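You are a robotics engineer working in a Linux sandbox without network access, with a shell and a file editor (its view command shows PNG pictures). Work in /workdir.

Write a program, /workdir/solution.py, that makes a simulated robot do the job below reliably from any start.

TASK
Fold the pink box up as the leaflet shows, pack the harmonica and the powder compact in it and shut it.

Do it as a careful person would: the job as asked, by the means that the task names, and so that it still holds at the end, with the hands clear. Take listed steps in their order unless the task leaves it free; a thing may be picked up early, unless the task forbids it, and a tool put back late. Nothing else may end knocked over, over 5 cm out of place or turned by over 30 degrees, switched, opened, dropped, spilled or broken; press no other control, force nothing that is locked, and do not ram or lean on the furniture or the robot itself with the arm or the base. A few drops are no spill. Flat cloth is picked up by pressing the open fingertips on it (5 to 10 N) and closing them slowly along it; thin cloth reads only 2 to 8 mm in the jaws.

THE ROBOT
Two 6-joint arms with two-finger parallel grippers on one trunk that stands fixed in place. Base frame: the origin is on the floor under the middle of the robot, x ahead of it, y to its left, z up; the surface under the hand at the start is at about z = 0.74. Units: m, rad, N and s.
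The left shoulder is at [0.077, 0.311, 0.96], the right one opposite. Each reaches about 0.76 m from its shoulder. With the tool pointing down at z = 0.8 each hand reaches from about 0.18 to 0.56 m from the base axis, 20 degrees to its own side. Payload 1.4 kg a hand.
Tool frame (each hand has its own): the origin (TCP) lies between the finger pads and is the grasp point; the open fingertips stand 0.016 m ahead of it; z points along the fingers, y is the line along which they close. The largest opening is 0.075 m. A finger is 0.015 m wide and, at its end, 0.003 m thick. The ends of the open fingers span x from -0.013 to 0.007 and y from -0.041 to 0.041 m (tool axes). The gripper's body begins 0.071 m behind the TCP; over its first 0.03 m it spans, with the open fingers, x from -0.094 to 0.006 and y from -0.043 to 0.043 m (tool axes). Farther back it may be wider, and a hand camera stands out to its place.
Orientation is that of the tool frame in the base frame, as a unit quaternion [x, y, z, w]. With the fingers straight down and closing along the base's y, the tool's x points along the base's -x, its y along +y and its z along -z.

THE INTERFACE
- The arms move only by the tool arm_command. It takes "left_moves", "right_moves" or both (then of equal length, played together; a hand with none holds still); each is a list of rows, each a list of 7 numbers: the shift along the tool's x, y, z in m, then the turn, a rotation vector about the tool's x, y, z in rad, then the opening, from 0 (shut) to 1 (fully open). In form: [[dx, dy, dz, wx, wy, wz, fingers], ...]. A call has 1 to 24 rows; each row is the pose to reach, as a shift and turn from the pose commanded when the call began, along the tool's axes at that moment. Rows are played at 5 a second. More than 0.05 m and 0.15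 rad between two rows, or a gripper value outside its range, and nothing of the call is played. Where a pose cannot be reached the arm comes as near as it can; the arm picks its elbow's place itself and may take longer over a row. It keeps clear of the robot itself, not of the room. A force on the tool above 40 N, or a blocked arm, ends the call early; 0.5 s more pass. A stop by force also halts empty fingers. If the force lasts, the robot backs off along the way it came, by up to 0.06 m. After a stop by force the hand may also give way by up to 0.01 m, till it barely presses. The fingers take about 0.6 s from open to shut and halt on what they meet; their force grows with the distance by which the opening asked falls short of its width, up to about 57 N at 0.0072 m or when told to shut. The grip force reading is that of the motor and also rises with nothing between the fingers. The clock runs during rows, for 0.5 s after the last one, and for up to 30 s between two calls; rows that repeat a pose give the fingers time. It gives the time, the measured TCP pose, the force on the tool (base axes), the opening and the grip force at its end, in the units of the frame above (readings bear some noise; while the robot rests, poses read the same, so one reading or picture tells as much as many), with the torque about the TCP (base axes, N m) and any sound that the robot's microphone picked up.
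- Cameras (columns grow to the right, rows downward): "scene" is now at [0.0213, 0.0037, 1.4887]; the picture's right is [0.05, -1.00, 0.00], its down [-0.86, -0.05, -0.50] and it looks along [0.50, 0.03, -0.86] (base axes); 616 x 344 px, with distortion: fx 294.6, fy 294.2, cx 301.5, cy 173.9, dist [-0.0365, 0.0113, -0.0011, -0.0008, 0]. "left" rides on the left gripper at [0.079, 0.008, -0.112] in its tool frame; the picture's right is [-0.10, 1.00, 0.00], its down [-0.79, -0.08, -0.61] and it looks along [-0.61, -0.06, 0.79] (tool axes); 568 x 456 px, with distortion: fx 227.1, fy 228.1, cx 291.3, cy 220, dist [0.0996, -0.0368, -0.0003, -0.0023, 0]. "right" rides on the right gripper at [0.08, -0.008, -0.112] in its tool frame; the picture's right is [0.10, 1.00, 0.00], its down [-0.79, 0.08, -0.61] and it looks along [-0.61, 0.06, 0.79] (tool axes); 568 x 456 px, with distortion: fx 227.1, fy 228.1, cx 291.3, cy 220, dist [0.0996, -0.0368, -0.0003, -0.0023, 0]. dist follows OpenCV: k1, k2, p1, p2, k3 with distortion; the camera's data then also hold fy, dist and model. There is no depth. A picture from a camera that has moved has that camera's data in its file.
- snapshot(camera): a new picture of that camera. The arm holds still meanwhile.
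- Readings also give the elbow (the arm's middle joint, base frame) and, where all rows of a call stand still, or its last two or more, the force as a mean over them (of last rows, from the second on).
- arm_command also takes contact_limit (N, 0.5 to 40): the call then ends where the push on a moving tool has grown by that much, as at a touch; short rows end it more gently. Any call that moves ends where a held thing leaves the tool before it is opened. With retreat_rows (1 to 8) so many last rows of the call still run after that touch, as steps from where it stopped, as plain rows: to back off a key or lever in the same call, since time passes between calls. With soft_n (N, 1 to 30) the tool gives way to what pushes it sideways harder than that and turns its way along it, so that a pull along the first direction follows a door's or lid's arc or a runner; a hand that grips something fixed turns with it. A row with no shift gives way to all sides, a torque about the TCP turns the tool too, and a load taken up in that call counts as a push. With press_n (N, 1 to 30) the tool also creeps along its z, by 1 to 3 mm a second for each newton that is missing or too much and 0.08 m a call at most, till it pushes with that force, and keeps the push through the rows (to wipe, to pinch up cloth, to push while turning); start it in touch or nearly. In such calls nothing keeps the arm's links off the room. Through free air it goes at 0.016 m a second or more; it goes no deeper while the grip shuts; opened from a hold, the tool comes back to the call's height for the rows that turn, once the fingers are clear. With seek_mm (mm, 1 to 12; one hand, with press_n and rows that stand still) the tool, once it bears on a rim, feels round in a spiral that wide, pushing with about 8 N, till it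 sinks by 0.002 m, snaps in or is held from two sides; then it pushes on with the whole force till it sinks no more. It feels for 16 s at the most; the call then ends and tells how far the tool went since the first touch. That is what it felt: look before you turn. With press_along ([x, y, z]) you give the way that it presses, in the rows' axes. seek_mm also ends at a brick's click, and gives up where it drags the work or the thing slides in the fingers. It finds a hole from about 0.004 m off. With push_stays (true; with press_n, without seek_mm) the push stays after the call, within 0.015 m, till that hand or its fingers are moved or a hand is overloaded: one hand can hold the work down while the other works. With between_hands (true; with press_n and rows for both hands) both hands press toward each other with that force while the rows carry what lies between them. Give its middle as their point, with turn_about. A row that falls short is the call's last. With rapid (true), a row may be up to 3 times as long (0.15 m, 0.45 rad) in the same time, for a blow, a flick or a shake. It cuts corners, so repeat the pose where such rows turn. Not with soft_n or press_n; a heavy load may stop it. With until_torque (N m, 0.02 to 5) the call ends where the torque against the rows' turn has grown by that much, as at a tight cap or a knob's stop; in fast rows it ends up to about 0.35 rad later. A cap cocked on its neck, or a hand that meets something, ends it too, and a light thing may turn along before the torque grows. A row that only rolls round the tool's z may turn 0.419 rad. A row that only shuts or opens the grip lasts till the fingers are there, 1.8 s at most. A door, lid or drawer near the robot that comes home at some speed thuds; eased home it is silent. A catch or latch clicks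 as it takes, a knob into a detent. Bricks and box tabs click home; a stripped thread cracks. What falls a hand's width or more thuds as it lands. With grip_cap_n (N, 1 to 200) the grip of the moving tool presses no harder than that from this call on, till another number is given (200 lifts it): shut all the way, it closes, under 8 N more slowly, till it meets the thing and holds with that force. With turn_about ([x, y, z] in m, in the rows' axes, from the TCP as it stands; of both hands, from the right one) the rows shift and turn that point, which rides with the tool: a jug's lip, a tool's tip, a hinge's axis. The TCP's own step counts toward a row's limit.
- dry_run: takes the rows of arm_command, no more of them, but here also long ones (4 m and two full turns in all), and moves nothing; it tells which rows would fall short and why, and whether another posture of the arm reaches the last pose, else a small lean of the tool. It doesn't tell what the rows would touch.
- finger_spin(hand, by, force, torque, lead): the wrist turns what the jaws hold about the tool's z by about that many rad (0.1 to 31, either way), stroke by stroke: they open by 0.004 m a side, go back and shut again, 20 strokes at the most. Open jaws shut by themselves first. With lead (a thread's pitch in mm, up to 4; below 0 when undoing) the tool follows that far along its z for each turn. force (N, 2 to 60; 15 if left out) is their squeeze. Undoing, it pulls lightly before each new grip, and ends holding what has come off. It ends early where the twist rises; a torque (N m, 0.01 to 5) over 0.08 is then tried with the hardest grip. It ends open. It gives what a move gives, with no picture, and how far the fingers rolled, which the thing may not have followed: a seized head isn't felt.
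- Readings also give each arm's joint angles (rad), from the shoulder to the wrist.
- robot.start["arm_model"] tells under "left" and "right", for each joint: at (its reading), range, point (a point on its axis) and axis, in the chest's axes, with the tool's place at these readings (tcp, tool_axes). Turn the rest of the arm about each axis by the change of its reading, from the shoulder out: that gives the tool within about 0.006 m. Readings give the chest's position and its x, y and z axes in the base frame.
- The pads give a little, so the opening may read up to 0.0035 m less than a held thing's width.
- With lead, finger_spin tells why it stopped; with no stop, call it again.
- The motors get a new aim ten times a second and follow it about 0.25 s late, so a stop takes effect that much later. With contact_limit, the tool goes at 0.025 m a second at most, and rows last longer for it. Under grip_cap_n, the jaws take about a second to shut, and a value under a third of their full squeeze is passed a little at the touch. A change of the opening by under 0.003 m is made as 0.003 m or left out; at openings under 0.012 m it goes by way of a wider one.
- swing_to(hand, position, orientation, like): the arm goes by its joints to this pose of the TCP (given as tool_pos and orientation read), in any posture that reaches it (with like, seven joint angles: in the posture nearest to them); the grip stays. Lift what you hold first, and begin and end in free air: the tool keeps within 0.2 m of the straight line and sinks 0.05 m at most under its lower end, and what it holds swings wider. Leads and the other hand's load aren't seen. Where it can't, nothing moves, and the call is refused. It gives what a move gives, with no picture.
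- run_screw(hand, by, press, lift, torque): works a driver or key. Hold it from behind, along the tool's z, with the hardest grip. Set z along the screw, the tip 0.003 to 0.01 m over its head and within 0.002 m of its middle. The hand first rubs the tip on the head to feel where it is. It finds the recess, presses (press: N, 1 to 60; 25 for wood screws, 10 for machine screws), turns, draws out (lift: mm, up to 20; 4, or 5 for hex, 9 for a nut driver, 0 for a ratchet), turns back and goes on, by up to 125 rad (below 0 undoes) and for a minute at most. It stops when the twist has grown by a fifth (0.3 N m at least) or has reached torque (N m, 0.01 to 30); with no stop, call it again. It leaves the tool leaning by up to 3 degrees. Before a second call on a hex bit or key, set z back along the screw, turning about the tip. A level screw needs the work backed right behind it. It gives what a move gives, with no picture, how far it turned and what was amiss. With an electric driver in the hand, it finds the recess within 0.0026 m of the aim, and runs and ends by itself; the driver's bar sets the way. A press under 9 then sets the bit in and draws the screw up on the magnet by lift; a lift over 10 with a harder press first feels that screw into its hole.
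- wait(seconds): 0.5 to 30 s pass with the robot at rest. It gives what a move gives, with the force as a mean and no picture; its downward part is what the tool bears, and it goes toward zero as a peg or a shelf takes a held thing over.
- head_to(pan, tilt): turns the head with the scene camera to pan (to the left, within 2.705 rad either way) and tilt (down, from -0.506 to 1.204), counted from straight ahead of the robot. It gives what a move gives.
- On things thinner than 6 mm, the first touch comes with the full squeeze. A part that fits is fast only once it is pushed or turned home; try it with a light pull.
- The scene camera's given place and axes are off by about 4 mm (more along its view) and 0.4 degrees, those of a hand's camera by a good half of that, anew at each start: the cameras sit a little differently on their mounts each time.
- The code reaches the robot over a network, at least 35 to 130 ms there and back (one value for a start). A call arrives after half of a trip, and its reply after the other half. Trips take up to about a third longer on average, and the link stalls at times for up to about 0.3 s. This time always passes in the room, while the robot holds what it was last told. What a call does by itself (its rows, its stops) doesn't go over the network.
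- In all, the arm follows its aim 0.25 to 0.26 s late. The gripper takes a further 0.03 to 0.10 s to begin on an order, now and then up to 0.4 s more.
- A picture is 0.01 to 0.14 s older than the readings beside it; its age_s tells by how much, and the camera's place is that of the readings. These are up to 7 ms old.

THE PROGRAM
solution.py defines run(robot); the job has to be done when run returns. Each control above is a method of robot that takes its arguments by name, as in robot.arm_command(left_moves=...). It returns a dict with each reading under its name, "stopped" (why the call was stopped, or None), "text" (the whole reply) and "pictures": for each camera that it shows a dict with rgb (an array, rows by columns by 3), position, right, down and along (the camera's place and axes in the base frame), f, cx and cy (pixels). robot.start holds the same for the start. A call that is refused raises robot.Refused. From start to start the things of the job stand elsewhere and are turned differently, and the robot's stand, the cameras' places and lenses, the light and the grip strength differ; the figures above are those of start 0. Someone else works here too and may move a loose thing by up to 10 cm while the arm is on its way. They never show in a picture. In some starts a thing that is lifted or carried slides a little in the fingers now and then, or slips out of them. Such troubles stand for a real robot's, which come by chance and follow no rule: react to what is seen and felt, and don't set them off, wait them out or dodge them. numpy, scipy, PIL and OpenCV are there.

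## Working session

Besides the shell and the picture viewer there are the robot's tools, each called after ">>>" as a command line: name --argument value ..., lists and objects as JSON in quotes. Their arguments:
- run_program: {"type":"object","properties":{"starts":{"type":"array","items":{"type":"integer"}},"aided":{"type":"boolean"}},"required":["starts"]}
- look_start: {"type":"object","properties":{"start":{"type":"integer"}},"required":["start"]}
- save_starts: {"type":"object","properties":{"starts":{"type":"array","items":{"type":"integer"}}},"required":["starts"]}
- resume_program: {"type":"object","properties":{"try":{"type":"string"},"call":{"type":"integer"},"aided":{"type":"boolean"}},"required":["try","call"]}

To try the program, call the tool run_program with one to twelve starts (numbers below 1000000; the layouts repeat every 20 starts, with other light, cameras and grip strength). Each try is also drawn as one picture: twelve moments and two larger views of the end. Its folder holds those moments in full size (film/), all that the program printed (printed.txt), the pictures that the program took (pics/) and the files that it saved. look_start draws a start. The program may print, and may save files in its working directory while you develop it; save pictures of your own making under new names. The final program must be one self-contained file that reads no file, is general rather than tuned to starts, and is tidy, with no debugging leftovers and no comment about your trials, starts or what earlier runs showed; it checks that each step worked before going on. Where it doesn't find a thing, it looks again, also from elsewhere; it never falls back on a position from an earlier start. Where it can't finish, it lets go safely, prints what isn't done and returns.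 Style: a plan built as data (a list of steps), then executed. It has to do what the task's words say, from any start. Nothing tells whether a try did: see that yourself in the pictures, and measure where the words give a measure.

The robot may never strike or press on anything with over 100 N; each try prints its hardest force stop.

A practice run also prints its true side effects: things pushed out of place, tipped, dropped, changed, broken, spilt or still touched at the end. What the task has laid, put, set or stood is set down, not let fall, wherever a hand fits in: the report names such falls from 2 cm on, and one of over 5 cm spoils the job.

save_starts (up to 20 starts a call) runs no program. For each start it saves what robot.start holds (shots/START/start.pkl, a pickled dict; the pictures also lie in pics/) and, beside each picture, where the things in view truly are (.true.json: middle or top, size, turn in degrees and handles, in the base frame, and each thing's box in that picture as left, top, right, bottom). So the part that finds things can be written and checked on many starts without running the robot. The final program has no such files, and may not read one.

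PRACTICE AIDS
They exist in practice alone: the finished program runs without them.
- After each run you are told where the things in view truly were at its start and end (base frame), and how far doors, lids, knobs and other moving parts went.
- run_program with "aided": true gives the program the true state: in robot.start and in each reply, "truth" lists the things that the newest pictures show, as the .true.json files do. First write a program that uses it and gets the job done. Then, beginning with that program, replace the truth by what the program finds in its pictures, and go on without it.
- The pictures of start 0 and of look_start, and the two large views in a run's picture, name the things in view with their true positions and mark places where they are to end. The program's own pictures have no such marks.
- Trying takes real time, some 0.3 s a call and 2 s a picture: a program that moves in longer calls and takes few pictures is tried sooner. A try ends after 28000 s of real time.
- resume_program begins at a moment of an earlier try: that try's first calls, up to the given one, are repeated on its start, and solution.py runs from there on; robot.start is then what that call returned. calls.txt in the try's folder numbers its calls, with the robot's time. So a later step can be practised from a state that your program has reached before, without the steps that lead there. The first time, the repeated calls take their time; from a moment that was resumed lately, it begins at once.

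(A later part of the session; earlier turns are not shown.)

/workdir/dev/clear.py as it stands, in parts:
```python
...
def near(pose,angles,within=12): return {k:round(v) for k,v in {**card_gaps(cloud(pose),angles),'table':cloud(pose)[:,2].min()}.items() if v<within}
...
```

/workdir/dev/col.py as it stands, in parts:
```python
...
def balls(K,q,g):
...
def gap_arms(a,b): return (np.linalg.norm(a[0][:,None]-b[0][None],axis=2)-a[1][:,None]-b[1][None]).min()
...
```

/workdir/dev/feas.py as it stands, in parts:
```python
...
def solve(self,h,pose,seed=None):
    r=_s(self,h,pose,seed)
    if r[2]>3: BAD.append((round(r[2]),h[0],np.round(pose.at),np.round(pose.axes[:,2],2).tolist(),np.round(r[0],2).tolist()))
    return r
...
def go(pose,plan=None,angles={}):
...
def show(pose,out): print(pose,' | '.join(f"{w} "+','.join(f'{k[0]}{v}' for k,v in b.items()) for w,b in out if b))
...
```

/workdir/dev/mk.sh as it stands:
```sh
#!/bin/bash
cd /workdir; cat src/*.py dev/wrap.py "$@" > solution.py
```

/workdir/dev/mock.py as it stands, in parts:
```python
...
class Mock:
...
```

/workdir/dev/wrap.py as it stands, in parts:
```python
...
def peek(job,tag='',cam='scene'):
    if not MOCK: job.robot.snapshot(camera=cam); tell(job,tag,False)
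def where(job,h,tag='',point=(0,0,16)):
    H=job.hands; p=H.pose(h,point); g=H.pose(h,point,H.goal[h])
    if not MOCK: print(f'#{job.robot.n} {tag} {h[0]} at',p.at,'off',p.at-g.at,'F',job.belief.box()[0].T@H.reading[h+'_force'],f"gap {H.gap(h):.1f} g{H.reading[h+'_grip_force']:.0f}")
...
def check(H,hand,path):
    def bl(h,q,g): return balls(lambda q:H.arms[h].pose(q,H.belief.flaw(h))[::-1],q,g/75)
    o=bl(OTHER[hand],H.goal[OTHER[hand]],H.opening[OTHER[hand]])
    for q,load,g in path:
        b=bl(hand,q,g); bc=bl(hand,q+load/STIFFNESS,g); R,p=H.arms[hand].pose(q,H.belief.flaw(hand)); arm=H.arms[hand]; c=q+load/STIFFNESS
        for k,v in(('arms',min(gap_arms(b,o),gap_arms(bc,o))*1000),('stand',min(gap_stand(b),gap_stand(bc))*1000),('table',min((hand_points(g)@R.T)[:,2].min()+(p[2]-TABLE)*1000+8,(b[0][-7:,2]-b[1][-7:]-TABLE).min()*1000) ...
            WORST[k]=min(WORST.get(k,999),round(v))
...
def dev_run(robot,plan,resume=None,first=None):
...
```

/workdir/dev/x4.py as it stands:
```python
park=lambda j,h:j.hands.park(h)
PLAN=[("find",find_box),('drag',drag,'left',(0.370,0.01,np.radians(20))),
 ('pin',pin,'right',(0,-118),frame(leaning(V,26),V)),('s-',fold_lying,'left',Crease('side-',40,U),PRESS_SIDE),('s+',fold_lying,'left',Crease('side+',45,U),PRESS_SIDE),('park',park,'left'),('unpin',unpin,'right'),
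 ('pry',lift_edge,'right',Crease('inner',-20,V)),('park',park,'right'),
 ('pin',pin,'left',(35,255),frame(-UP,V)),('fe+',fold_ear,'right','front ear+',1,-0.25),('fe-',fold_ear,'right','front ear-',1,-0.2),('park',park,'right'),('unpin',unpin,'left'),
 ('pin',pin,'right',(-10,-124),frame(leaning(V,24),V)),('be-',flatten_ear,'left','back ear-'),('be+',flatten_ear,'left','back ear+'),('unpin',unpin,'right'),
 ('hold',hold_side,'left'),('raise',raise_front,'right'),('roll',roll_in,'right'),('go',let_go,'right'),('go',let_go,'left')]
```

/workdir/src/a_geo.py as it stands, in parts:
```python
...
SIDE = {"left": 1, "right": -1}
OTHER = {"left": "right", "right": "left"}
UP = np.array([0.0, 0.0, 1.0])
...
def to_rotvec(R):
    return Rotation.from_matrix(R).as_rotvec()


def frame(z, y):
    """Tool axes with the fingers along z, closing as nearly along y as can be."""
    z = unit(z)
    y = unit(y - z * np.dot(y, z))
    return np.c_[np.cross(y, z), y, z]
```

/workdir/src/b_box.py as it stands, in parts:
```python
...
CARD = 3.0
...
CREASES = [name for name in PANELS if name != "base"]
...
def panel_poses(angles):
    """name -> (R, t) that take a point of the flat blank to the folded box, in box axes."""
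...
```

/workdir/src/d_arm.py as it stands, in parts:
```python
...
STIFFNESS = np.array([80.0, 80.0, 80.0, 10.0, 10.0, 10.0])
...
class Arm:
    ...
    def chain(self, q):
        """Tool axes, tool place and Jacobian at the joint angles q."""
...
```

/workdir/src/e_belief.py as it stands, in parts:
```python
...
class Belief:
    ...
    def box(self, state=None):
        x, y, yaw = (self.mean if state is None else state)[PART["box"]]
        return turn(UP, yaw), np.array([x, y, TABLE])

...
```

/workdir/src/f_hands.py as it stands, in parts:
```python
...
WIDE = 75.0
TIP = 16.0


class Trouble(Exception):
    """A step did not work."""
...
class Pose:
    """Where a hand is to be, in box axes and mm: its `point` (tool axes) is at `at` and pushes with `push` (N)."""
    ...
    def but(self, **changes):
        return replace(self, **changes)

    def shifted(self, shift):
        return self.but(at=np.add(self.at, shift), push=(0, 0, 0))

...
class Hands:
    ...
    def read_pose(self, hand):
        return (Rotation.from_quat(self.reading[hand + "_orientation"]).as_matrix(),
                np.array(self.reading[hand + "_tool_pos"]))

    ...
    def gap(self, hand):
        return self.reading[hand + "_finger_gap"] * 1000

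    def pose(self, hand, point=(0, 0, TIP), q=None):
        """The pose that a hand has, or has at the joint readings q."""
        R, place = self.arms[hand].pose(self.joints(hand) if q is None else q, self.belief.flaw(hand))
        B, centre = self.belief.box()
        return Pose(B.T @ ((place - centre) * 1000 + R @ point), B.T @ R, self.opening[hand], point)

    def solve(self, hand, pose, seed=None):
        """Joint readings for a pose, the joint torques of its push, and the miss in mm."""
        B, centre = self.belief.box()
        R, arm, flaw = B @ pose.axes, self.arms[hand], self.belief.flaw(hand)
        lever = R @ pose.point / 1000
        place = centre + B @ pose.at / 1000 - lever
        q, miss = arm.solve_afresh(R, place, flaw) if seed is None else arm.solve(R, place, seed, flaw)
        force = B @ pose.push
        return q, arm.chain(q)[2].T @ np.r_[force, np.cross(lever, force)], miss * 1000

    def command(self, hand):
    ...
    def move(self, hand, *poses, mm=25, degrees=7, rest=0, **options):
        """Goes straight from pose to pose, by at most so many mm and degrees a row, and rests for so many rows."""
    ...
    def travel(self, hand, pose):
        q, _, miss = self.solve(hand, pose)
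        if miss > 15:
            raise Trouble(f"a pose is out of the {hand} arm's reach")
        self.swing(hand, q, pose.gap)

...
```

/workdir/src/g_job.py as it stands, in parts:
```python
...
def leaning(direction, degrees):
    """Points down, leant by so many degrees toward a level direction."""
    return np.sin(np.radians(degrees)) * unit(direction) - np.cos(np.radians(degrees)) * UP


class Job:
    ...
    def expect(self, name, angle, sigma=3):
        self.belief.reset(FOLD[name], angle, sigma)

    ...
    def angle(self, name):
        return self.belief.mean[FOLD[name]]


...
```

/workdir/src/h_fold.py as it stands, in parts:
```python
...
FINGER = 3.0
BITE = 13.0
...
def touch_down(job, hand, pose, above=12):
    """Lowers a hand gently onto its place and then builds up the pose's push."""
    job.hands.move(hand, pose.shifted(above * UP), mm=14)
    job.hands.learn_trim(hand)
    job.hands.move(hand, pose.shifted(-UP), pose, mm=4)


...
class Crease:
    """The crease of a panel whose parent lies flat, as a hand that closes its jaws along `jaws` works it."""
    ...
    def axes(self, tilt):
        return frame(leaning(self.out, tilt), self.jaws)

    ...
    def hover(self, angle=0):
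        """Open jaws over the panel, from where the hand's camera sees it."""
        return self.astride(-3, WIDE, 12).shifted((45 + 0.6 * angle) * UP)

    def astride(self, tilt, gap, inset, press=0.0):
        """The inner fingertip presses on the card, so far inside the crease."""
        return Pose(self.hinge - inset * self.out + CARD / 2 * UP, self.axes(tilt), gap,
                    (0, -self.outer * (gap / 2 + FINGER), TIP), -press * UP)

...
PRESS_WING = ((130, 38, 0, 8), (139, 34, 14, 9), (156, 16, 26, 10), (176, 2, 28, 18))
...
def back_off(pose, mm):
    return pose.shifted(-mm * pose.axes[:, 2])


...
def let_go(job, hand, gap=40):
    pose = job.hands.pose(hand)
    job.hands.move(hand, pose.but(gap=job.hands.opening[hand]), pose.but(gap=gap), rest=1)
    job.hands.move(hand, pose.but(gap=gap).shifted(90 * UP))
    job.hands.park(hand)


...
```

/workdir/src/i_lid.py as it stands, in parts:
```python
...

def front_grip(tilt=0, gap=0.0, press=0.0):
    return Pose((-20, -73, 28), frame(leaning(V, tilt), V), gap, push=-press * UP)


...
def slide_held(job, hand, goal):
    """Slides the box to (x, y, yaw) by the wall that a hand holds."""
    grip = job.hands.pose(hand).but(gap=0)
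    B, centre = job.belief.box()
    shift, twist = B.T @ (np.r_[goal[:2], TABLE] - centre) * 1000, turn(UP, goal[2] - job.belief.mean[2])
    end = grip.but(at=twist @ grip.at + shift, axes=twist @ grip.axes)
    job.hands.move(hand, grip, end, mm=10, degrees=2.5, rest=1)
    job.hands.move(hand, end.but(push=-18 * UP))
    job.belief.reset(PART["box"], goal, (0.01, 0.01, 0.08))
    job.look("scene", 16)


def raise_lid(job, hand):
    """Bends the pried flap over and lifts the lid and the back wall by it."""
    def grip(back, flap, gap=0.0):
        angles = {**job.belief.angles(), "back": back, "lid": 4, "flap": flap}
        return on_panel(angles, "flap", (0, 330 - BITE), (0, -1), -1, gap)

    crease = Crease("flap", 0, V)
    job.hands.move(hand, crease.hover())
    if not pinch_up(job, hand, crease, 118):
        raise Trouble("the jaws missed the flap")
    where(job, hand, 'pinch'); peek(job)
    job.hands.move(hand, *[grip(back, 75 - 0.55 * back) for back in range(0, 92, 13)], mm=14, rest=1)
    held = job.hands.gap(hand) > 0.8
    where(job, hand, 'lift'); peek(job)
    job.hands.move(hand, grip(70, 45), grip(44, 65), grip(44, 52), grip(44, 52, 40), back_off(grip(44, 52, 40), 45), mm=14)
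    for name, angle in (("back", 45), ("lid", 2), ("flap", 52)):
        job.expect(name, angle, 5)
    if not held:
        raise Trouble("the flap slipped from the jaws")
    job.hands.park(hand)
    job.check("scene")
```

View /workdir/runs/061_start10/film/11_422s.png

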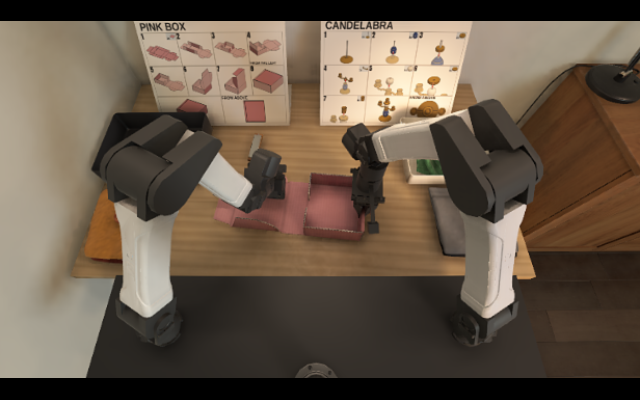

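```bash
cd /workdir; export OMP_NUM_THREADS=1
python3 - <<'E'
s=open('src/f_hands.py').read()
s=s.replace('''        force = B @ pose.push
        return q, arm.chain(q)[2].T @ np.r_[force, np.cross(lever, force)], miss * 1000
''','''        force, jacobian = B @ pose.push, arm.chain(q)[2]
        load = jacobian.T @ np.r_[force, np.cross(lever, force)]
        lead = np.linalg.norm(jacobian[:3] @ (load / STIFFNESS))
        return q, load * LONGEST_LEAD / max(lead, LONGEST_LEAD), miss * 1000
''')
s=s.replace('''TIP = 16.0
''','''TIP = 16.0
# A hand that is commanded farther ahead of its place than this (m) is taken for blocked.
LONGEST_LEAD = 0.132
''')
open('src/f_hands.py','w').write(s)
s=open('src/i_lid.py').read()
s=s[:s.index('def raise_lid')]
s=s.replace('''def front_grip(tilt=0, gap=0.0, press=0.0):
    return Pose((-20, -73, 28), frame(leaning(V, tilt), V), gap, push=-press * UP)
''','''def front_grip(gap=0.0, press=0.0):
    """Astride the double front wall; the push bears on the floor of the box."""
    return Pose((-20, -33, 28), frame(-UP, V), gap, (0, 40, TIP), -press * UP)
''')
s=s.replace('''    grip = job.hands.pose(hand).but(gap=0)
''','''    grip = job.hands.pose(hand, front_grip().point).but(gap=0)
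''')
s+='''def raise_lid(job, hand):
    """Lifts the back wall and the lid by a wing, which turns between the lightly shut jaws."""
    def grip(back, gap=0.0, lift=0.0):
        angles = {**job.belief.angles(), "back": back, "lid": 0.03 * back}
        R, t = panel_poses(angles)["wing-"]
        return Pose(R @ (-128 + BITE, 207, CARD / 2) + t, frame(leaning(V, 0.2 * back), U), gap,
                    push=lift * leaning(-V, 165 - back))

    job.hands.travel(hand, grip(0, 40).shifted(80 * UP))
    job.hands.move(hand, grip(0, 40).shifted(35 * UP))
    job.check(hand)
    job.hands.move(hand, grip(0, 40), mm=14)
    job.hands.move(hand, grip(0), rest=4, grip_cap_n=16)
    where(job, hand, 'pinch'); peek(job)
    job.hands.move(hand, *[grip(back, 0, 2.5) for back in range(0, 89, 11)], mm=14, rest=1)
    held = job.hands.gap(hand) > 0.8
    where(job, hand, 'lift'); peek(job)
    job.hands.move(hand, grip(75), grip(60), grip(47), mm=14)
    job.hands.move(hand, grip(47, 36), back_off(grip(47, 36), 70), mm=14, grip_cap_n=200)
    if not held:
        raise Trouble("the wing slipped from the jaws")
    job.expect("back", 47, 5)
    job.hands.park(hand)
    job.check("scene")


def on_lid(back, lid, lean, ahead=0.0, down=0.0):
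    """The shut fingertips on the lid's outer face, pushing toward the front and down."""
    R, t = panel_poses({**dict.fromkeys(CREASES, 0), "back": back, "lid": lid})["lid"]
    return Pose(R @ (0, 246, -1.5) + t, frame(leaning(-V, lean), V), 0, push=-ahead * V - down * UP)


def tip_lid(job, hand):
    """Pushes the back wall upright and the lid over, till the wings are about to go in."""
    start = on_lid(job.angle("back"), 0, 55).shifted((0, 12, -12))
    job.hands.travel(hand, start.shifted((0, 50, 90)))
    job.hands.move(hand, start.shifted((0, 50, 10)), start)
    where(job, hand, 'start'); peek(job)
    job.hands.move(hand, on_lid(60, 2, 55, 0.6, -0.3), on_lid(75, 4, 55, 1.4, -0.3), on_lid(90, 9, 55, 2.3, 0.5),
                   on_lid(90, 20, 52, 2.6, 1.5), on_lid(90, 28, 50, 2.3, 2.2), mm=14, rest=1)
    where(job, hand, 'tip'); peek(job)


def shut_lid(job, hand):
    """Lowers the lid while the other hand guides the flap in behind the front wall, and presses it home."""
    guide = Pose((0, -60, 80), frame(leaning(V, 55), V), 0)
    helper = OTHER[hand]
    job.hands.travel(helper, guide.shifted((0, -90, 40)))
    peek(job)
    for row in ((90, 37, 50, 2, 2.4), (90, 45, 50, 1.7, 2.6), (90, 55, 48, 1.4, 2.8), (90, 63, 46, 1.2, 2.9)):
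        job.hands.move(hand, on_lid(*row), mm=8, rest=1); where(job, hand, 'down'); peek(job)
    job.hands.move(helper, guide.shifted((0, -40, 8)), guide.shifted((0, -20, 5)), mm=12)
    job.hands.move(helper, guide.but(push=V), mm=5, rest=1); where(job, helper, 'guide'); peek(job)
    job.hands.move(hand, on_lid(90, 76, 44, 1.2, 3.5), mm=5, rest=1); where(job, hand, 'down'); peek(job)
    job.hands.move(helper, guide.shifted((0, -50, 20))); peek(job)
    job.hands.move(hand, on_lid(90, 90, 40, 1.5, 5), mm=5, rest=1); where(job, hand, 'down'); peek(job)
    job.hands.move(hand, on_lid(90, 90, 40, 2, 12), rest=2); where(job, hand, 'press'); peek(job)
    job.hands.move(hand, on_lid(90, 90, 40), on_lid(90, 90, 40).shifted(60 * UP), mm=8); peek(job)
    job.hands.park(helper)
    job.hands.park(hand); peek(job)
'''
open('src/i_lid.py','w').write(s)
s=open('src/h_fold.py').read()
s=s.replace('''    job.hands.move(hand, pose.but(gap=gap).shifted(90 * UP))
''','''    job.hands.move(hand, pose.but(gap=gap).shifted(45 * UP), pose.but(gap=gap).shifted(90 * UP + 40 * SIDE[hand] * V))
''')
open('src/h_fold.py','w').write(s)
E
cat > dev/y1.py <<'E'
def regrip(job,h): job.hands.move(h,front_grip(press=18))
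LID=[('re',regrip,'right'),('w+',fold_lying,'left',Crease('wing+',226,U,42),PRESS_WING),('flap',fold_lying,'left',Crease('flap',0,V,42),PRESS_WING),('raise',raise_lid,'left'),('tip',tip_lid,'left'),('go',let_go,'right',30),('shut',shut_lid,'left')]
def run(robot): dev_run(robot,LID,('061_start10',243),0)
E
dev/mk.sh dev/x4.py dev/y1.py; cat > /tmp/f.py <<'E'
import sys; sys.path.insert(0,'/workdir/dev'); sys.argv=['x','v']
from feas import *
exec(open('/workdir/dev/clear.py').read(),G); A={**G['TRAY'],'front':90,'rim':82,'inner':98,'wing-':94}
LIM['arms']=40; LIM['stand']=25
for p in itertools.product((374,),(-110,-51,0),(-6,)): show(p,go(p,[('hf',G['hold_front'],'right')]+G['LID'],A))
E
python3 /tmp/f.py
```

```text
     w+ 2 14 l [105. 226. 119.] [-0.05, -0.0, -1.0] [0.49, 1.11, 0.56, 1.51, 1.55, -1.18]
     raise 6 61 l [-74.  40. 131.] [0.0, 0.3, -0.95] [1.1, 1.0, 0.77, 1.51, 1.74, -0.58]
(374, -110, -6) w+ m-14 | raise m-61,a-30 | shut a16
(374, -51, -6) raise a-42 | shut a16
     tip 1 6 l [  0. 256. 201.] [-0.0, -0.82, -0.57] [-0.25, 0.67, 1.34, 1.51, 0.69, -0.5]
(374, 0, -6) raise a-41 | tip m-6 | shut a16
```

```bash
cd /workdir; export OMP_NUM_THREADS=1; cat > /tmp/f.py <<'E'
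import sys; sys.path.insert(0,'/workdir/dev'); sys.argv=['x']
from feas import *
exec(open('/workdir/dev/clear.py').read(),G); A={**G['TRAY'],'front':90,'rim':84,'inner':96,'wing-':94,'wing+':94,'flap':94}
globals().update({k:G[k] for k in 'Pose frame leaning U V UP panel_poses CREASES CARD balls gap_arms near'.split()})
for y in (-110,-50,0):
  job=G['JOB']=G['Job'](G['Spy'](Mock(17,G))); job.belief.mean[:3]=[.374,y/1000,np.radians(-6)]; H=job.hands
  def B(h,p):
    q,l,m=H.solve(h,p); return balls(lambda q:H.arms[h].pose(q)[::-1],q+l/G['STIFFNESS'],p.gap/75),m
  for ur,tl in ((20,0),(50,0),(50,-15)):
    r,mr=B('right',Pose((ur,-33,28),frame(leaning(U,tl),V),0,(0,40,16),-18*UP)); s=f'y{y} ur{ur} t{tl} m{mr:.0f}:'
    for back,lean,vv in ((66,0,207),(77,5,207),(77,10,207),(88,10,207),(88,17,207)):
        a={**dict.fromkeys(CREASES,0),**A,'back':back,'lid':3}; R,t=panel_poses(a)['wing-']; p=Pose(R@(-115,vv,1.5)+t,frame(leaning(V,lean),U),0)
        l,m=B('left',p); n=near(p,a,30); s+=f' | {back}/{lean} a{gap_arms(l,r)*1000:.0f} m{m:.0f} f{n.get("flap",30)}'
    print(s)
E
python3 /tmp/f.py
```

```text
y-110 ur20 t0 m0: | 66/0 a28 m0 f6 | 77/5 a-12 m0 f0 | 77/10 a-22 m0 f5 | 88/10 a-24 m5 f1 | 88/17 a-20 m15 f1
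y-110 ur50 t0 m0: | 66/0 a34 m0 f6 | 77/5 a4 m0 f0 | 77/10 a-6 m0 f5 | 88/10 a-4 m5 f1 | 88/17 a-3 m15 f1
y-110 ur50 t-15 m0: | 66/0 a64 m0 f6 | 77/5 a34 m0 f0 | 77/10 a19 m0 f5 | 88/10 a7 m5 f1 | 88/17 a-16 m15 f1
y-50 ur20 t0 m0: | 66/0 a41 m0 f6 | 77/5 a1 m0 f0 | 77/10 a-14 m0 f5 | 88/10 a-32 m0 f1 | 88/17 a-22 m0 f1
y-50 ur50 t0 m0: | 66/0 a46 m0 f6 | 77/5 a11 m0 f0 | 77/10 a-0 m0 f5 | 88/10 a-12 m0 f1 | 88/17 a-8 m0 f1
y-50 ur50 t-15 m0: | 66/0 a72 m0 f6 | 77/5 a46 m0 f0 | 77/10 a39 m0 f5 | 88/10 a16 m0 f1 | 88/17 a-2 m0 f1
y0 ur20 t0 m0: | 66/0 a51 m0 f6 | 77/5 a11 m0 f0 | 77/10 a-3 m0 f5 | 88/10 a-27 m0 f1 | 88/17 a-32 m0 f1
y0 ur50 t0 m0: | 66/0 a59 m0 f6 | 77/5 a19 m0 f0 | 77/10 a8 m0 f5 | 88/10 a-9 m0 f1 | 88/17 a-16 m0 f1
y0 ur50 t-15 m0: | 66/0 a83 m0 f6 | 77/5 a52 m0 f0 | 77/10 a42 m0 f5 | 88/10 a31 m0 f1 | 88/17 a13 m0 f1
```

```bash
cd /workdir; export OMP_NUM_THREADS=1; python3 - <<'E'
s=open('src/i_lid.py').read()
s=s.replace("Pose((-20, -33, 28)","Pose((30, -33, 28)")
s=s.replace("R @ (-128 + BITE, 207, CARD / 2) + t, frame(leaning(V, 0.2 * back), U)","R @ (-117, 205, CARD / 2) + t, frame(leaning(V, 0.08 * back), U)")
s=s.replace("for back in range(0, 89, 11)]","for back in range(0, 69, 17)]")
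s=s.replace("grip(75), grip(60), grip(47), mm=14","grip(50), grip(34), mm=14").replace("grip(47, 36), back_off(grip(47, 36), 70)","grip(34, 30), back_off(grip(34, 30), 70)").replace('job.expect("back", 47, 5)','job.expect("back", 34, 5)')
s=s.replace("job.hands.move(hand, on_lid(60, 2, 55, 0.6, -0.3), on_lid(75, 4, 55, 1.4, -0.3)","job.hands.move(hand, on_lid(45, 2, 55, 0.4, -0.3), on_lid(60, 3, 55, 1.2, -0.5), on_lid(75, 4, 55, 1.8, -0.3)")
s=s.replace("start.shifted((0, 50, 90))","start.shifted((0, 40, 80))").replace("start.shifted((0, 50, 10))","start.shifted((0, 40, 10))")
s=s.replace("guide = Pose((0, -60, 80), frame(leaning(V, 55), V), 0)","guide = Pose((0, -60, 80), frame(leaning(V, 60), V), 0)")
open('src/i_lid.py','w').write(s)
E
cat > dev/y1.py <<'E'
def regrip(job,h):
    job.hands.move(h,job.hands.pose(h).but(gap=0)); job.hands.move(h,job.hands.pose(h).but(gap=24),rest=1); job.hands.move(h,front_grip(24)); job.hands.move(h,front_grip(),rest=1); job.hands.move(h,front_grip(press=18))
LID=[('re',regrip,'right'),('w+',fold_lying,'left',Crease('wing+',226,U,42),PRESS_WING),('flap',fold_lying,'left',Crease('flap',0,V,42),PRESS_WING),('raise',raise_lid,'left'),('tip',tip_lid,'left'),('go',let_go,'right',30),('shut',shut_lid,'left')]
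def run(robot): dev_run(robot,LID,('061_start10',243),0)
E
dev/mk.sh dev/x4.py dev/y1.py; cat > /tmp/f.py <<'E'
import sys; sys.path.insert(0,'/workdir/dev'); sys.argv=['x','v']
from feas import *
exec(open('/workdir/dev/clear.py').read(),G); A={**G['TRAY'],'front':90,'rim':82,'inner':98,'wing-':94}
LIM['arms']=40; LIM['stand']=25
for p in itertools.product((374,),(-110,-51,0),(-6,)): show(p,go(p,[('hf',G['hold_front'],'right')]+G['LID'],A))
E
python3 /tmp/f.py
```

```text
     w+ 2 14 l [105. 226. 119.] [-0.05, -0.0, -1.0] [0.49, 1.11, 0.56, 1.51, 1.55, -1.18]
(374, -110, -6) w+ m-14 | raise a9 | shut a15
(374, -51, -6) raise a21 | shut a15
(374, 0, -6) raise a24 | shut a15
```

>>> resume_program --try "061_start10" --call 243 --aided true

```text
start 10: the program ran to its end; ended at 427 s after 12 calls; force stops 0; side effects: parcel box front is still touched; parcel box inner is still touched; parcel box lid is still touched; picture: runs/062_start10/film.png
truly, at the start (base frame, m): pink box middle [0.351, 0.054, 0.741], turned 23.0 degrees; harmonica middle [0.589, 0.187, 0.749], turned -7.0 degrees; pink box inside top [0.35, 0.056, 0.743], turned 23.0 degrees; powder compact middle [0.608, -0.156, 0.748], turned -63.0 degrees; cedar ring middle [0.335, 0.505, 0.79], turned -81.0 degrees; folded orange t-shirt middle [0.336, 0.51, 0.771], turned -89.0 degrees; folded red t-shirt middle [0.335, 0.502, 0.75], turned -91.0 degrees; pink box left front ear middle [0.29, -0.084, 0.741], turned to -0.0 degrees (shut 90.0, open 0.0); pink box wall top middle [0.406, -0.074, 0.741], turned to -0.0 degrees (shut 90.0, open 0.0); pink box inner wall middle [0.419, -0.104, 0.741], turned to -0.0 degrees (shut 90.0, open 0.0); pink box front wall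 middle [0.393, -0.044, 0.741], turned to -0.0 degrees (shut 90.0, open 0.0); pink box left side middle [0.249, 0.01, 0.741], turned to -0.0 degrees (shut 90.0, open 0.0); pink box right front ear middle [0.494, 0.004, 0.741], turned to -0.0 degrees (shut 90.0, open 0.0); pink box lid flap middle [0.232, 0.333, 0.741], turned to 0.0 degrees (shut 90.0, open 0.0); pink box left back ear middle [0.209, 0.105, 0.741], turned to 0.0 degrees (shut 90.0, open 0.0); blue shorts middle [0.571, 0.48, 0.775], its own corners (two of the hem, then the upper outer ends) [[0.522, 0.496, 0.745], [0.564, 0.38, 0.745], [0.605, 0.428, 0.745], [0.602, 0.473, 0.745]], the middle of its top edge [0.665, 0.509, 0.749], 26% lying open
truly, at the end (base frame, m): pink box middle [0.373, -0.047, 0.743], turned -6.0 degrees; harmonica middle [0.589, 0.187, 0.749], turned -7.0 degrees; pink box inside top [0.373, -0.046, 0.744], turned -6.0 degrees; pink box inner wall middle [0.366, -0.117, 0.773], turned to 95.4 degrees (shut 90.0, open 0.0); pink box front wall middle [0.366, -0.124, 0.772], turned to 89.6 degrees (shut 90.0, open 0.0); pink box wall top middle [0.366, -0.121, 0.802], turned to 85.1 degrees (shut 90.0, open 0.0); pink box right lid wing middle [0.493, 0.152, 0.746], turned to 12.1 degrees (shut 90.0, open 0.0); pink box lid middle [0.394, 0.159, 0.742], turned to -0.1 degrees (shut 90.0, open 0.0); pink box right side middle [0.454, -0.056, 0.772], turned to 91.2 degrees (shut 90.0, open 0.0); pink box lid flap middle [0.404, 0.255, 0.742], turned to 0.6 degrees (shut 90.0, open 0.0); pink box left side middle [0.292, -0.039, 0.773], turned to 89.5 degrees (shut 90.0, open 0.0); pink box back wall middle [0.384, 0.058, 0.743], turned to -0.4 degrees (shut 90.0, open 0.0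); pink box right back ear middle [0.432, 0.02, 0.771], turned to 91.0 degrees (shut 90.0, open 0.0); pink box left lid wing middle [0.321, 0.17, 0.765], turned to 96.0 degrees (shut 90.0, open 0.0); pink box left back ear middle [0.329, 0.031, 0.773], turned to 89.5 degrees (shut 90.0, open 0.0); folded grey shorts middle [0.336, -0.432, 0.763], turned -89.0 degrees
truly, parts that move: pink box left front ear turns from 90 (shut) to 0 (open) degrees: -0 at the start, -0 to -0 on the way, -0 at the end; pink box wall top turns from 90 (shut) to 0 (open) degrees: -0 at the start, -0 to 85.1 on the way, 85.1 at the end; pink box inner wall turns from 90 (shut) to 0 (open) degrees: -0 at the start, -0 to 99.2 on the way, 95.4 at the end; pink box front wall turns from 90 (shut) to 0 (open) degrees: -0 at the start, -0 to 90 on the way, 89.6 at the end; pink box left side turns from 90 (shut) to 0 (open) degrees: -0 at the start, -0 to 89.6 on the way, 89.5 at the end; pink box right front ear turns from 90 (shut) to 0 (open) degrees: -0 at the start, -0 to 89.6 on the way, 89.6 at the end; pink box lid flap turns from 90 (shut) to 0 (open) degrees: 0 at the start, 0 to 0.6 on the way, 0.6 at the end; pink box left back ear turns from 90 (shut) to 0 (open) degrees: 0 at the start, 0 to 89.7 on the way, 89.5 at the end
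== 0 re @243 t=407.6
== 1 w+ @248 t=414.1
#251 l(104, 265) box(374,-48,-6) err[-0.2 -5.4 -0.1] w-=96/88
  #255 STOP in row 8 (left hand): the arm was blocked; the commanded pose is no
FAILED in w+ Trouble('the left arm was stopped: stopped in row 8 (left hand): the arm was blocked; the commanded pose is now the measured one')
```

```bash
cd /workdir; export OMP_NUM_THREADS=1; cat > dev/y2.py <<'E'
LONGEST_LEAD=1
def probe(job,h,tilt,u,fs):
    H=job.hands; c=Crease('wing+',226,U); p=c.astride(tilt,40,77-u)
    H.travel(h,p.shifted(80*UP)); touch_down(job,h,p.but(push=-fs[0]*UP))
    try:
        for f in fs:
            H.move(h,p.but(push=-f*UP),rest=4); R,at=H.read_pose(h); a=H.aim[h]
            print(f,round(np.linalg.norm(a[1]-at)*1000),round(np.degrees(np.linalg.norm(to_rotvec(R.T@a[0]))),1),np.round(H.reading[h+'_force']),end='; ')
    except Trouble as e: print('stop at',f)
    H.move(h,H.pose(h),H.pose(h).shifted(60*UP))
def run(robot): dev_run(robot,[('p',probe,'left',44,65,np.arange(14,24,1)),('p',probe,'left',15,65,np.arange(24,37,2))],('062_start10',248),0)
E
dev/mk.sh dev/x4.py dev/y2.py
```

```text
(no output)
```

>>> resume_program --try "062_start10" --call 248 --aided true

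```text
start 10: the program ran to its end; ended at 456 s after 24 calls; force stops 0; side effects: parcel box front is still touched; parcel box inner is still touched; picture: runs/063_start10/film.png
truly, at the start (base frame, m): pink box middle [0.351, 0.054, 0.741], turned 23.0 degrees; harmonica middle [0.589, 0.187, 0.749], turned -7.0 degrees; pink box inside top [0.35, 0.056, 0.743], turned 23.0 degrees; powder compact middle [0.608, -0.156, 0.748], turned -63.0 degrees; cedar ring middle [0.335, 0.505, 0.79], turned -81.0 degrees; folded orange t-shirt middle [0.336, 0.51, 0.771], turned -89.0 degrees; folded red t-shirt middle [0.335, 0.502, 0.75], turned -91.0 degrees; pink box left front ear middle [0.29, -0.084, 0.741], turned to -0.0 degrees (shut 90.0, open 0.0); pink box wall top middle [0.406, -0.074, 0.741], turned to -0.0 degrees (shut 90.0, open 0.0); pink box inner wall middle [0.419, -0.104, 0.741], turned to -0.0 degrees (shut 90.0, open 0.0); pink box front wall middle [0.393, -0.044, 0.741], turned to -0.0 degrees (shut 90.0, open 0.0); pink box left side middle [0.249, 0.01, 0.741], turned to -0.0 degrees (shut 90.0, open 0.0); pink box right front ear middle [0.494, 0.004, 0.741], turned to -0.0 degrees (shut 90.0, open 0.0); pink box lid flap middle [0.232, 0.333, 0.741], turned to 0.0 degrees (shut 90.0, open 0.0); pink box left back ear middle [0.209, 0.105, 0.741], turned to 0.0 degrees (shut 90.0, open 0.0); blue shorts middle [0.571, 0.48, 0.775], its own corners (two of the hem, then the upper outer ends) [[0.522, 0.496, 0.745], [0.564, 0.38, 0.745], [0.605, 0.428, 0.745], [0.602, 0.473, 0.745]], the middle of its top edge [0.665, 0.509, 0.749], 26% lying open
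truly, at the end (base frame, m): pink box middle [0.374, -0.048, 0.742], turned -5.0 degrees; harmonica middle [0.589, 0.187, 0.749], turned -7.0 degrees; pink box inside top [0.374, -0.046, 0.743], turned -5.0 degrees; powder compact middle [0.608, -0.156, 0.748], turned -63.0 degrees; pink box inner wall middle [0.368, -0.118, 0.772], turned to 95.4 degrees (shut 90.0, open 0.0); pink box front wall middle [0.367, -0.125, 0.771], turned to 89.6 degrees (shut 90.0, open 0.0); pink box wall top middle [0.367, -0.121, 0.801], turned to 85.0 degrees (shut 90.0, open 0.0); pink box right lid wing middle [0.493, 0.152, 0.742], turned to 0.4 degrees (shut 90.0, open 0.0); pink box right side middle [0.455, -0.056, 0.771], turned to 91.2 degrees (shut 90.0, open 0.0); pink box lid middle [0.394, 0.158, 0.742], turned to 0.3 degrees (shut 90.0, open 0.0); pink box lid flap middle [0.403, 0.254, 0.742], turned to 0.6 degrees (shut 90.0, open 0.0); pink box left side middle [0.293, -0.04, 0.772], turned to 89.5 degrees (shut 90.0, open 0.0); pink box left lid wing middle [0.32, 0.169, 0.764], turned to 96.0 degrees (shut 90.0, open 0.0); pink box right back ear middle [0.432, 0.019, 0.771], turned to 91.0 degrees (shut 90.0, open 0.0); pink box back wall middle [0.384, 0.058, 0.742], turned to -0.4 degrees (shut 90.0, open 0.0); pink box left back ear middle [0.329, 0.03, 0.772], turned to 89.5 degrees (shut 90.0, open 0.0)
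truly, parts that move: pink box left front ear turns from 90 (shut) to 0 (open) degrees: -0 at the start, -0 to 89.6 on the way, 89.6 at the end; pink box wall top turns from 90 (shut) to 0 (open) degrees: -0 at the start, -0 to 85.1 on the way, 85 at the end; pink box inner wall turns from 90 (shut) to 0 (open) degrees: -0 at the start, -0 to 96 on the way, 95.4 at the end; pink box front wall turns from 90 (shut) to 0 (open) degrees: -0 at the start, -0 to 89.8 on the way, 89.6 at the end; pink box left side turns from 90 (shut) to 0 (open) degrees: -0 at the start, -0 to 89.6 on the way, 89.5 at the end; pink box right front ear turns from 90 (shut) to 0 (open) degrees: -0 at the start, -0 to -0 on the way, -0 at the end; pink box lid flap turns from 90 (shut) to 0 (open) degrees: 0 at the start, 0 to 0.6 on the way, 0.6 at the end; pink box left back ear turns from 90 (shut) to 0 (open) degrees: 0 at the start, 0 to 89.6 on the way, 89.5 at the end
== 0 p @248 t=414.1
14 79 14.7 [ 2. -1. 10.]; 15 85 16.0 [ 1. -1. 11.]; 16 91 17.1 [ 1. -2. 12.]; 17 97 18.3 [-1.  0. 16.]; 18 102 19.2 [ 0.  0. 16.]; 19 108 20.4 [-1. -2. 17.]; 20 114 21.5 [-2.  0. 18.]; 21 119 22.5 [-2. -1. 19.];   #260 STOP in row 5 (left hand): the arm was blocked; the commanded pose is no
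stop at 22
== 1 p @261 t=437.2
24 79 10.8 [-0. -1. 28.]; 26 84 11.6 [ 1. -2. 28.]; 28 90 12.7 [ 1. -1. 30.]; 30 97 13.9 [ 1.  0. 33.]; 32 104 14.9 [-2.  0. 34.]; 34 111 16.1 [ 0. -0. 34.];   #271 STOP in row 3 (left hand): the arm was blocked; the commanded pose is no
stop at 36
== end @272 t=456.3
```

```bash
cd /workdir; sed -i 's/LONGEST_LEAD = 0.132/LONGEST_LEAD = 0.11/' src/f_hands.py; sed -i "s/('061_start10',243),0/('062_start10',248),1/" dev/y1.py; dev/mk.sh dev/x4.py dev/y1.py
```

```text
(no output)
```

>>> resume_program --try "062_start10" --call 248 --aided true

```text
start 10: the program ran to its end; ended at 439 s after 14 calls; force stops 0; side effects: parcel box front is still touched; parcel box inner is still touched; picture: runs/064_start10/film.png
truly, at the start (base frame, m): pink box middle [0.351, 0.054, 0.741], turned 23.0 degrees; harmonica middle [0.589, 0.187, 0.749], turned -7.0 degrees; pink box inside top [0.35, 0.056, 0.743], turned 23.0 degrees; powder compact middle [0.608, -0.156, 0.748], turned -63.0 degrees; cedar ring middle [0.335, 0.505, 0.79], turned -81.0 degrees; folded orange t-shirt middle [0.336, 0.51, 0.771], turned -89.0 degrees; folded red t-shirt middle [0.335, 0.502, 0.75], turned -91.0 degrees; pink box left front ear middle [0.29, -0.084, 0.741], turned to -0.0 degrees (shut 90.0, open 0.0); pink box wall top middle [0.406, -0.074, 0.741], turned to -0.0 degrees (shut 90.0, open 0.0); pink box inner wall middle [0.419, -0.104, 0.741], turned to -0.0 degrees (shut 90.0, open 0.0); pink box front wall middle [0.393, -0.044, 0.741], turned to -0.0 degrees (shut 90.0, open 0.0); pink box left side middle [0.249, 0.01, 0.741], turned to -0.0 degrees (shut 90.0, open 0.0); pink box right front ear middle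 [0.494, 0.004, 0.741], turned to -0.0 degrees (shut 90.0, open 0.0); pink box lid flap middle [0.232, 0.333, 0.741], turned to 0.0 degrees (shut 90.0, open 0.0); pink box left back ear middle [0.209, 0.105, 0.741], turned to 0.0 degrees (shut 90.0, open 0.0); blue shorts middle [0.571, 0.48, 0.775], its own corners (two of the hem, then the upper outer ends) [[0.522, 0.496, 0.745], [0.564, 0.38, 0.745], [0.605, 0.428, 0.745], [0.602, 0.473, 0.745]], the middle of its top edge [0.665, 0.509, 0.749], 26% lying open
truly, at the end (base frame, m): pink box middle [0.374, -0.047, 0.742], turned -6.0 degrees; harmonica middle [0.589, 0.187, 0.749], turned -7.0 degrees; pink box inside top [0.374, -0.046, 0.744], turned -6.0 degrees; pink box inner wall middle [0.367, -0.117, 0.772], turned to 95.3 degrees (shut 90.0, open 0.0); pink box right lid wing middle [0.492, 0.152, 0.751], turned to 24.4 degrees (shut 90.0, open 0.0); pink box front wall middle [0.366, -0.124, 0.772], turned to 89.6 degrees (shut 90.0, open 0.0); pink box wall top middle [0.367, -0.121, 0.801], turned to 85.2 degrees (shut 90.0, open 0.0); pink box right side middle [0.454, -0.056, 0.771], turned to 91.2 degrees (shut 90.0, open 0.0); pink box lid middle [0.395, 0.159, 0.742], turned to -0.0 degrees (shut 90.0, open 0.0); pink box lid flap middle [0.405, 0.254, 0.742], turned to 0.5 degrees (shut 90.0, open 0.0); pink box left side middle [0.293, -0.039, 0.772], turned to 89.5 degrees (shut 90.0, open 0.0); pink box right back ear middle [0.432, 0.02, 0.771], turned to 91.0 degrees (shut 90.0, open 0.0); pink box back wall middle [0.385, 0.058, 0.742], turned to -0.2 degrees (shut 90.0, open 0.0); pink box left lid wing middle [0.321, 0.17, 0.765], turned to 96.0 degrees (shut 90.0, open 0.0); pink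 box left back ear middle [0.329, 0.031, 0.772], turned to 89.4 degrees (shut 90.0, open 0.0); folded grey shorts middle [0.336, -0.432, 0.763], turned -89.0 degrees
truly, parts that move: pink box left front ear turns from 90 (shut) to 0 (open) degrees: -0 at the start, -0 to -0 on the way, -0 at the end; pink box wall top turns from 90 (shut) to 0 (open) degrees: -0 at the start, -0 to 85.2 on the way, 85.2 at the end; pink box inner wall turns from 90 (shut) to 0 (open) degrees: -0 at the start, -0 to 95.5 on the way, 95.3 at the end; pink box front wall turns from 90 (shut) to 0 (open) degrees: -0 at the start, -0 to 89.8 on the way, 89.6 at the end; pink box left side turns from 90 (shut) to 0 (open) degrees: -0 at the start, -0 to 89.6 on the way, 89.5 at the end; pink box right front ear turns from 90 (shut) to 0 (open) degrees: -0 at the start, -0 to -0 on the way, -0 at the end; pink box lid flap turns from 90 (shut) to 0 (open) degrees: 0 at the start, 0 to 0.6 on the way, 0.5 at the end; pink box left back ear turns from 90 (shut) to 0 (open) degrees: 0 at the start, 0 to 89.5 on the way, 89.4 at the end
== 1 w+ @248 t=414.1
#251 l(106, 267) box(374,-48,-6) err[ 0.2 -4.6  0.1] w-=96/88
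#258 l(87, 274) box(374,-48,-6) err[-0.4 -4.1 -0.1] w+=11/10 w-=96/88
  #262 STOP in row 8 (left hand): the arm was blocked; the commanded pose is no
FAILED in w+ Trouble('the left arm was stopped: stopped in row 8 (left hand): the arm was blocked; the commanded pose is now the measured one')
```

```bash
cd /workdir; export OMP_NUM_THREADS=1; cat > dev/y2.py <<'E'
def pry2(job,hand,crease,fx=0):
    inset, press = 12, 27
    gap = inset + crease.width - FINGER
    job.hands.travel(hand, crease.hover().shifted(60 * UP)); job.hands.move(hand, crease.hover()); job.check(hand)
    def W(p):
        H=job.hands; q=H.pose(hand); g=H.gap(hand); i=H.pose(hand,(0,-crease.outer*(g/2+3),16)); o=H.pose(hand,(0,crease.outer*g/2,16))
        print('in',i.at,'out',o.at,'tilt %.1f'%np.degrees(np.arcsin(q.axes[:,2]@crease.out)),'F',np.round(job.belief.box()[0].T@H.reading[hand+'_force']),f"gap {g:.1f} g{H.reading[hand+'_grip_force']:.0f}",end=' '); peek(job)
    touch_down(job, hand, crease.astride(-3, min(WIDE, gap + 8), inset, press)); W(0)
    job.hands.move(hand, crease.astride(-3, gap, inset, press).but(gap=gap - 14), rest=2, grip_cap_n=18); W(0)
    for t in (8,19,30,42):
        s=(t+3)/45; p=crease.astride(t, gap - 4*s, inset - 4*s, press).but(gap=gap - 14-4*s)
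        job.hands.move(hand,p.but(push=p.push-fx*s*crease.out), degrees=6); W(0)
def run(robot): dev_run(robot,[('p',pry2,'left',Crease('wing+',226,U))],('062_start10',248),0)
E
dev/mk.sh dev/x4.py dev/y2.py
```

```text
(no output)
```

>>> resume_program --try "062_start10" --call 248 --aided true

```text
start 10: the program ran to its end; ended at 431 s after 15 calls; force stops 0; side effects: parcel box front is still touched; parcel box inner is still touched; parcel box right dust is still touched; picture: runs/065_start10/film.png
truly, at the start (base frame, m): pink box middle [0.351, 0.054, 0.741], turned 23.0 degrees; harmonica middle [0.589, 0.187, 0.749], turned -7.0 degrees; pink box inside top [0.35, 0.056, 0.743], turned 23.0 degrees; powder compact middle [0.608, -0.156, 0.748], turned -63.0 degrees; cedar ring middle [0.335, 0.505, 0.79], turned -81.0 degrees; folded orange t-shirt middle [0.336, 0.51, 0.771], turned -89.0 degrees; folded red t-shirt middle [0.335, 0.502, 0.75], turned -91.0 degrees; pink box left front ear middle [0.29, -0.084, 0.741], turned to -0.0 degrees (shut 90.0, open 0.0); pink box wall top middle [0.406, -0.074, 0.741], turned to -0.0 degrees (shut 90.0, open 0.0); pink box inner wall middle [0.419, -0.104, 0.741], turned to -0.0 degrees (shut 90.0, open 0.0); pink box front wall middle [0.393, -0.044, 0.741], turned to -0.0 degrees (shut 90.0, open 0.0); pink box left side middle [0.249, 0.01, 0.741], turned to -0.0 degrees (shut 90.0, open 0.0); pink box right front ear middle [0.494, 0.004, 0.741], turned to -0.0 degrees (shut 90.0, open 0.0); pink box lid flap middle [0.232, 0.333, 0.741], turned to 0.0 degrees (shut 90.0, open 0.0); pink box left back ear middle [0.209, 0.105, 0.741], turned to 0.0 degrees (shut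 90.0, open 0.0); blue shorts middle [0.571, 0.48, 0.775], its own corners (two of the hem, then the upper outer ends) [[0.522, 0.496, 0.745], [0.564, 0.38, 0.745], [0.605, 0.428, 0.745], [0.602, 0.473, 0.745]], the middle of its top edge [0.665, 0.509, 0.749], 26% lying open
truly, at the end (base frame, m): pink box middle [0.373, -0.046, 0.743], turned -6.0 degrees; harmonica middle [0.589, 0.187, 0.749], turned -7.0 degrees; pink box inside top [0.373, -0.044, 0.745], turned -6.0 degrees; pink box inner wall middle [0.366, -0.116, 0.773], turned to 95.3 degrees (shut 90.0, open 0.0); pink box front wall middle [0.365, -0.122, 0.772], turned to 89.6 degrees (shut 90.0, open 0.0); pink box right lid wing middle [0.493, 0.154, 0.749], turned to 17.3 degrees (shut 90.0, open 0.0); pink box wall top middle [0.366, -0.119, 0.802], turned to 85.1 degrees (shut 90.0, open 0.0); pink box right side middle [0.453, -0.055, 0.772], turned to 91.2 degrees (shut 90.0, open 0.0); pink box lid middle [0.394, 0.16, 0.743], turned to -0.2 degrees (shut 90.0, open 0.0); pink box lid flap middle [0.404, 0.256, 0.742], turned to 0.6 degrees (shut 90.0, open 0.0); pink box left side middle [0.292, -0.038, 0.774], turned to 89.5 degrees (shut 90.0, open 0.0); pink box right back ear middle [0.432, 0.021, 0.772], turned to 91.0 degrees (shut 90.0, open 0.0); pink box back wall middle [0.384, 0.06, 0.744], turned to -0.8 degrees (shut 90.0, open 0.0); pink box left lid wing middle [0.321, 0.172, 0.766], turned to 96.0 degrees (shut 90.0, open 0.0); pink box left back ear middle [0.329, 0.032, 0.774], turned to 89.5 degrees (shut 90.0, open 0.0); folded grey shorts middle [0.336, -0.432, 0.763], turned -89.0 degrees
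truly, parts that move: pink box left front ear turns from 90 (shut) to 0 (open) degrees: -0 at the start, -0 to -0 on the way, -0 at the end; pink box wall top turns from 90 (shut) to 0 (open) degrees: -0 at the start, -0 to 85.1 on the way, 85.1 at the end; pink box inner wall turns from 90 (shut) to 0 (open) degrees: -0 at the start, -0 to 95.5 on the way, 95.3 at the end; pink box front wall turns from 90 (shut) to 0 (open) degrees: -0 at the start, -0 to 89.7 on the way, 89.6 at the end; pink box left side turns from 90 (shut) to 0 (open) degrees: -0 at the start, -0 to 89.6 on the way, 89.5 at the end; pink box right front ear turns from 90 (shut) to 0 (open) degrees: -0 at the start, -0 to -0 on the way, -0 at the end; pink box lid flap turns from 90 (shut) to 0 (open) degrees: 0 at the start, 0 to 0.6 on the way, 0.6 at the end; pink box left back ear turns from 90 (shut) to 0 (open) degrees: 0 at the start, 0 to 89.5 on the way, 89.5 at the end
== 0 p @248 t=414.1
#251 l(106, 268) box(374,-48,-6) err[-0.3 -5.2 -0.1] w-=96/88
in [ 62.4 227.2   2.2] out [132.3 227.6  -1.6] tilt -3.1 F [-9. -0. 26.] gap 67.0 g0 #254  box(374,-48,-6)
in [ 68.4 227.2   1.1] out [129.3 227.5  -1.2] tilt -2.2 F [-2. -0. 25.] gap 58.0 g15 #256  box(375,-48,-6)
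in [ 65.8 226.9   0.5] out [125.8 227.2   8.8] tilt 7.9 F [ 2. -1. 25.] gap 57.5 g14 #258  box(375,-48,-6) w+=13
in [ 71.7 226.7   0.1] out [119.4 226.8  17.3] tilt 19.9 F [ 3.  0. 21.] gap 47.8 g7 #260  box(375,-48,-6) w+=24
in [ 71.4 226.8   0.1] out [115.2 226.9  25.2] tilt 29.8 F [ 5. -0. 14.] gap 47.5 g18 #262  box(375,-48,-6) w+=34
  #263 STOP in row 3 (left hand): the arm was blocked; the commanded pose is no
FAILED in p Trouble('the left arm was stopped: stopped in row 3 (left hand): the arm was blocked; the commanded pose is now the measured one')
```

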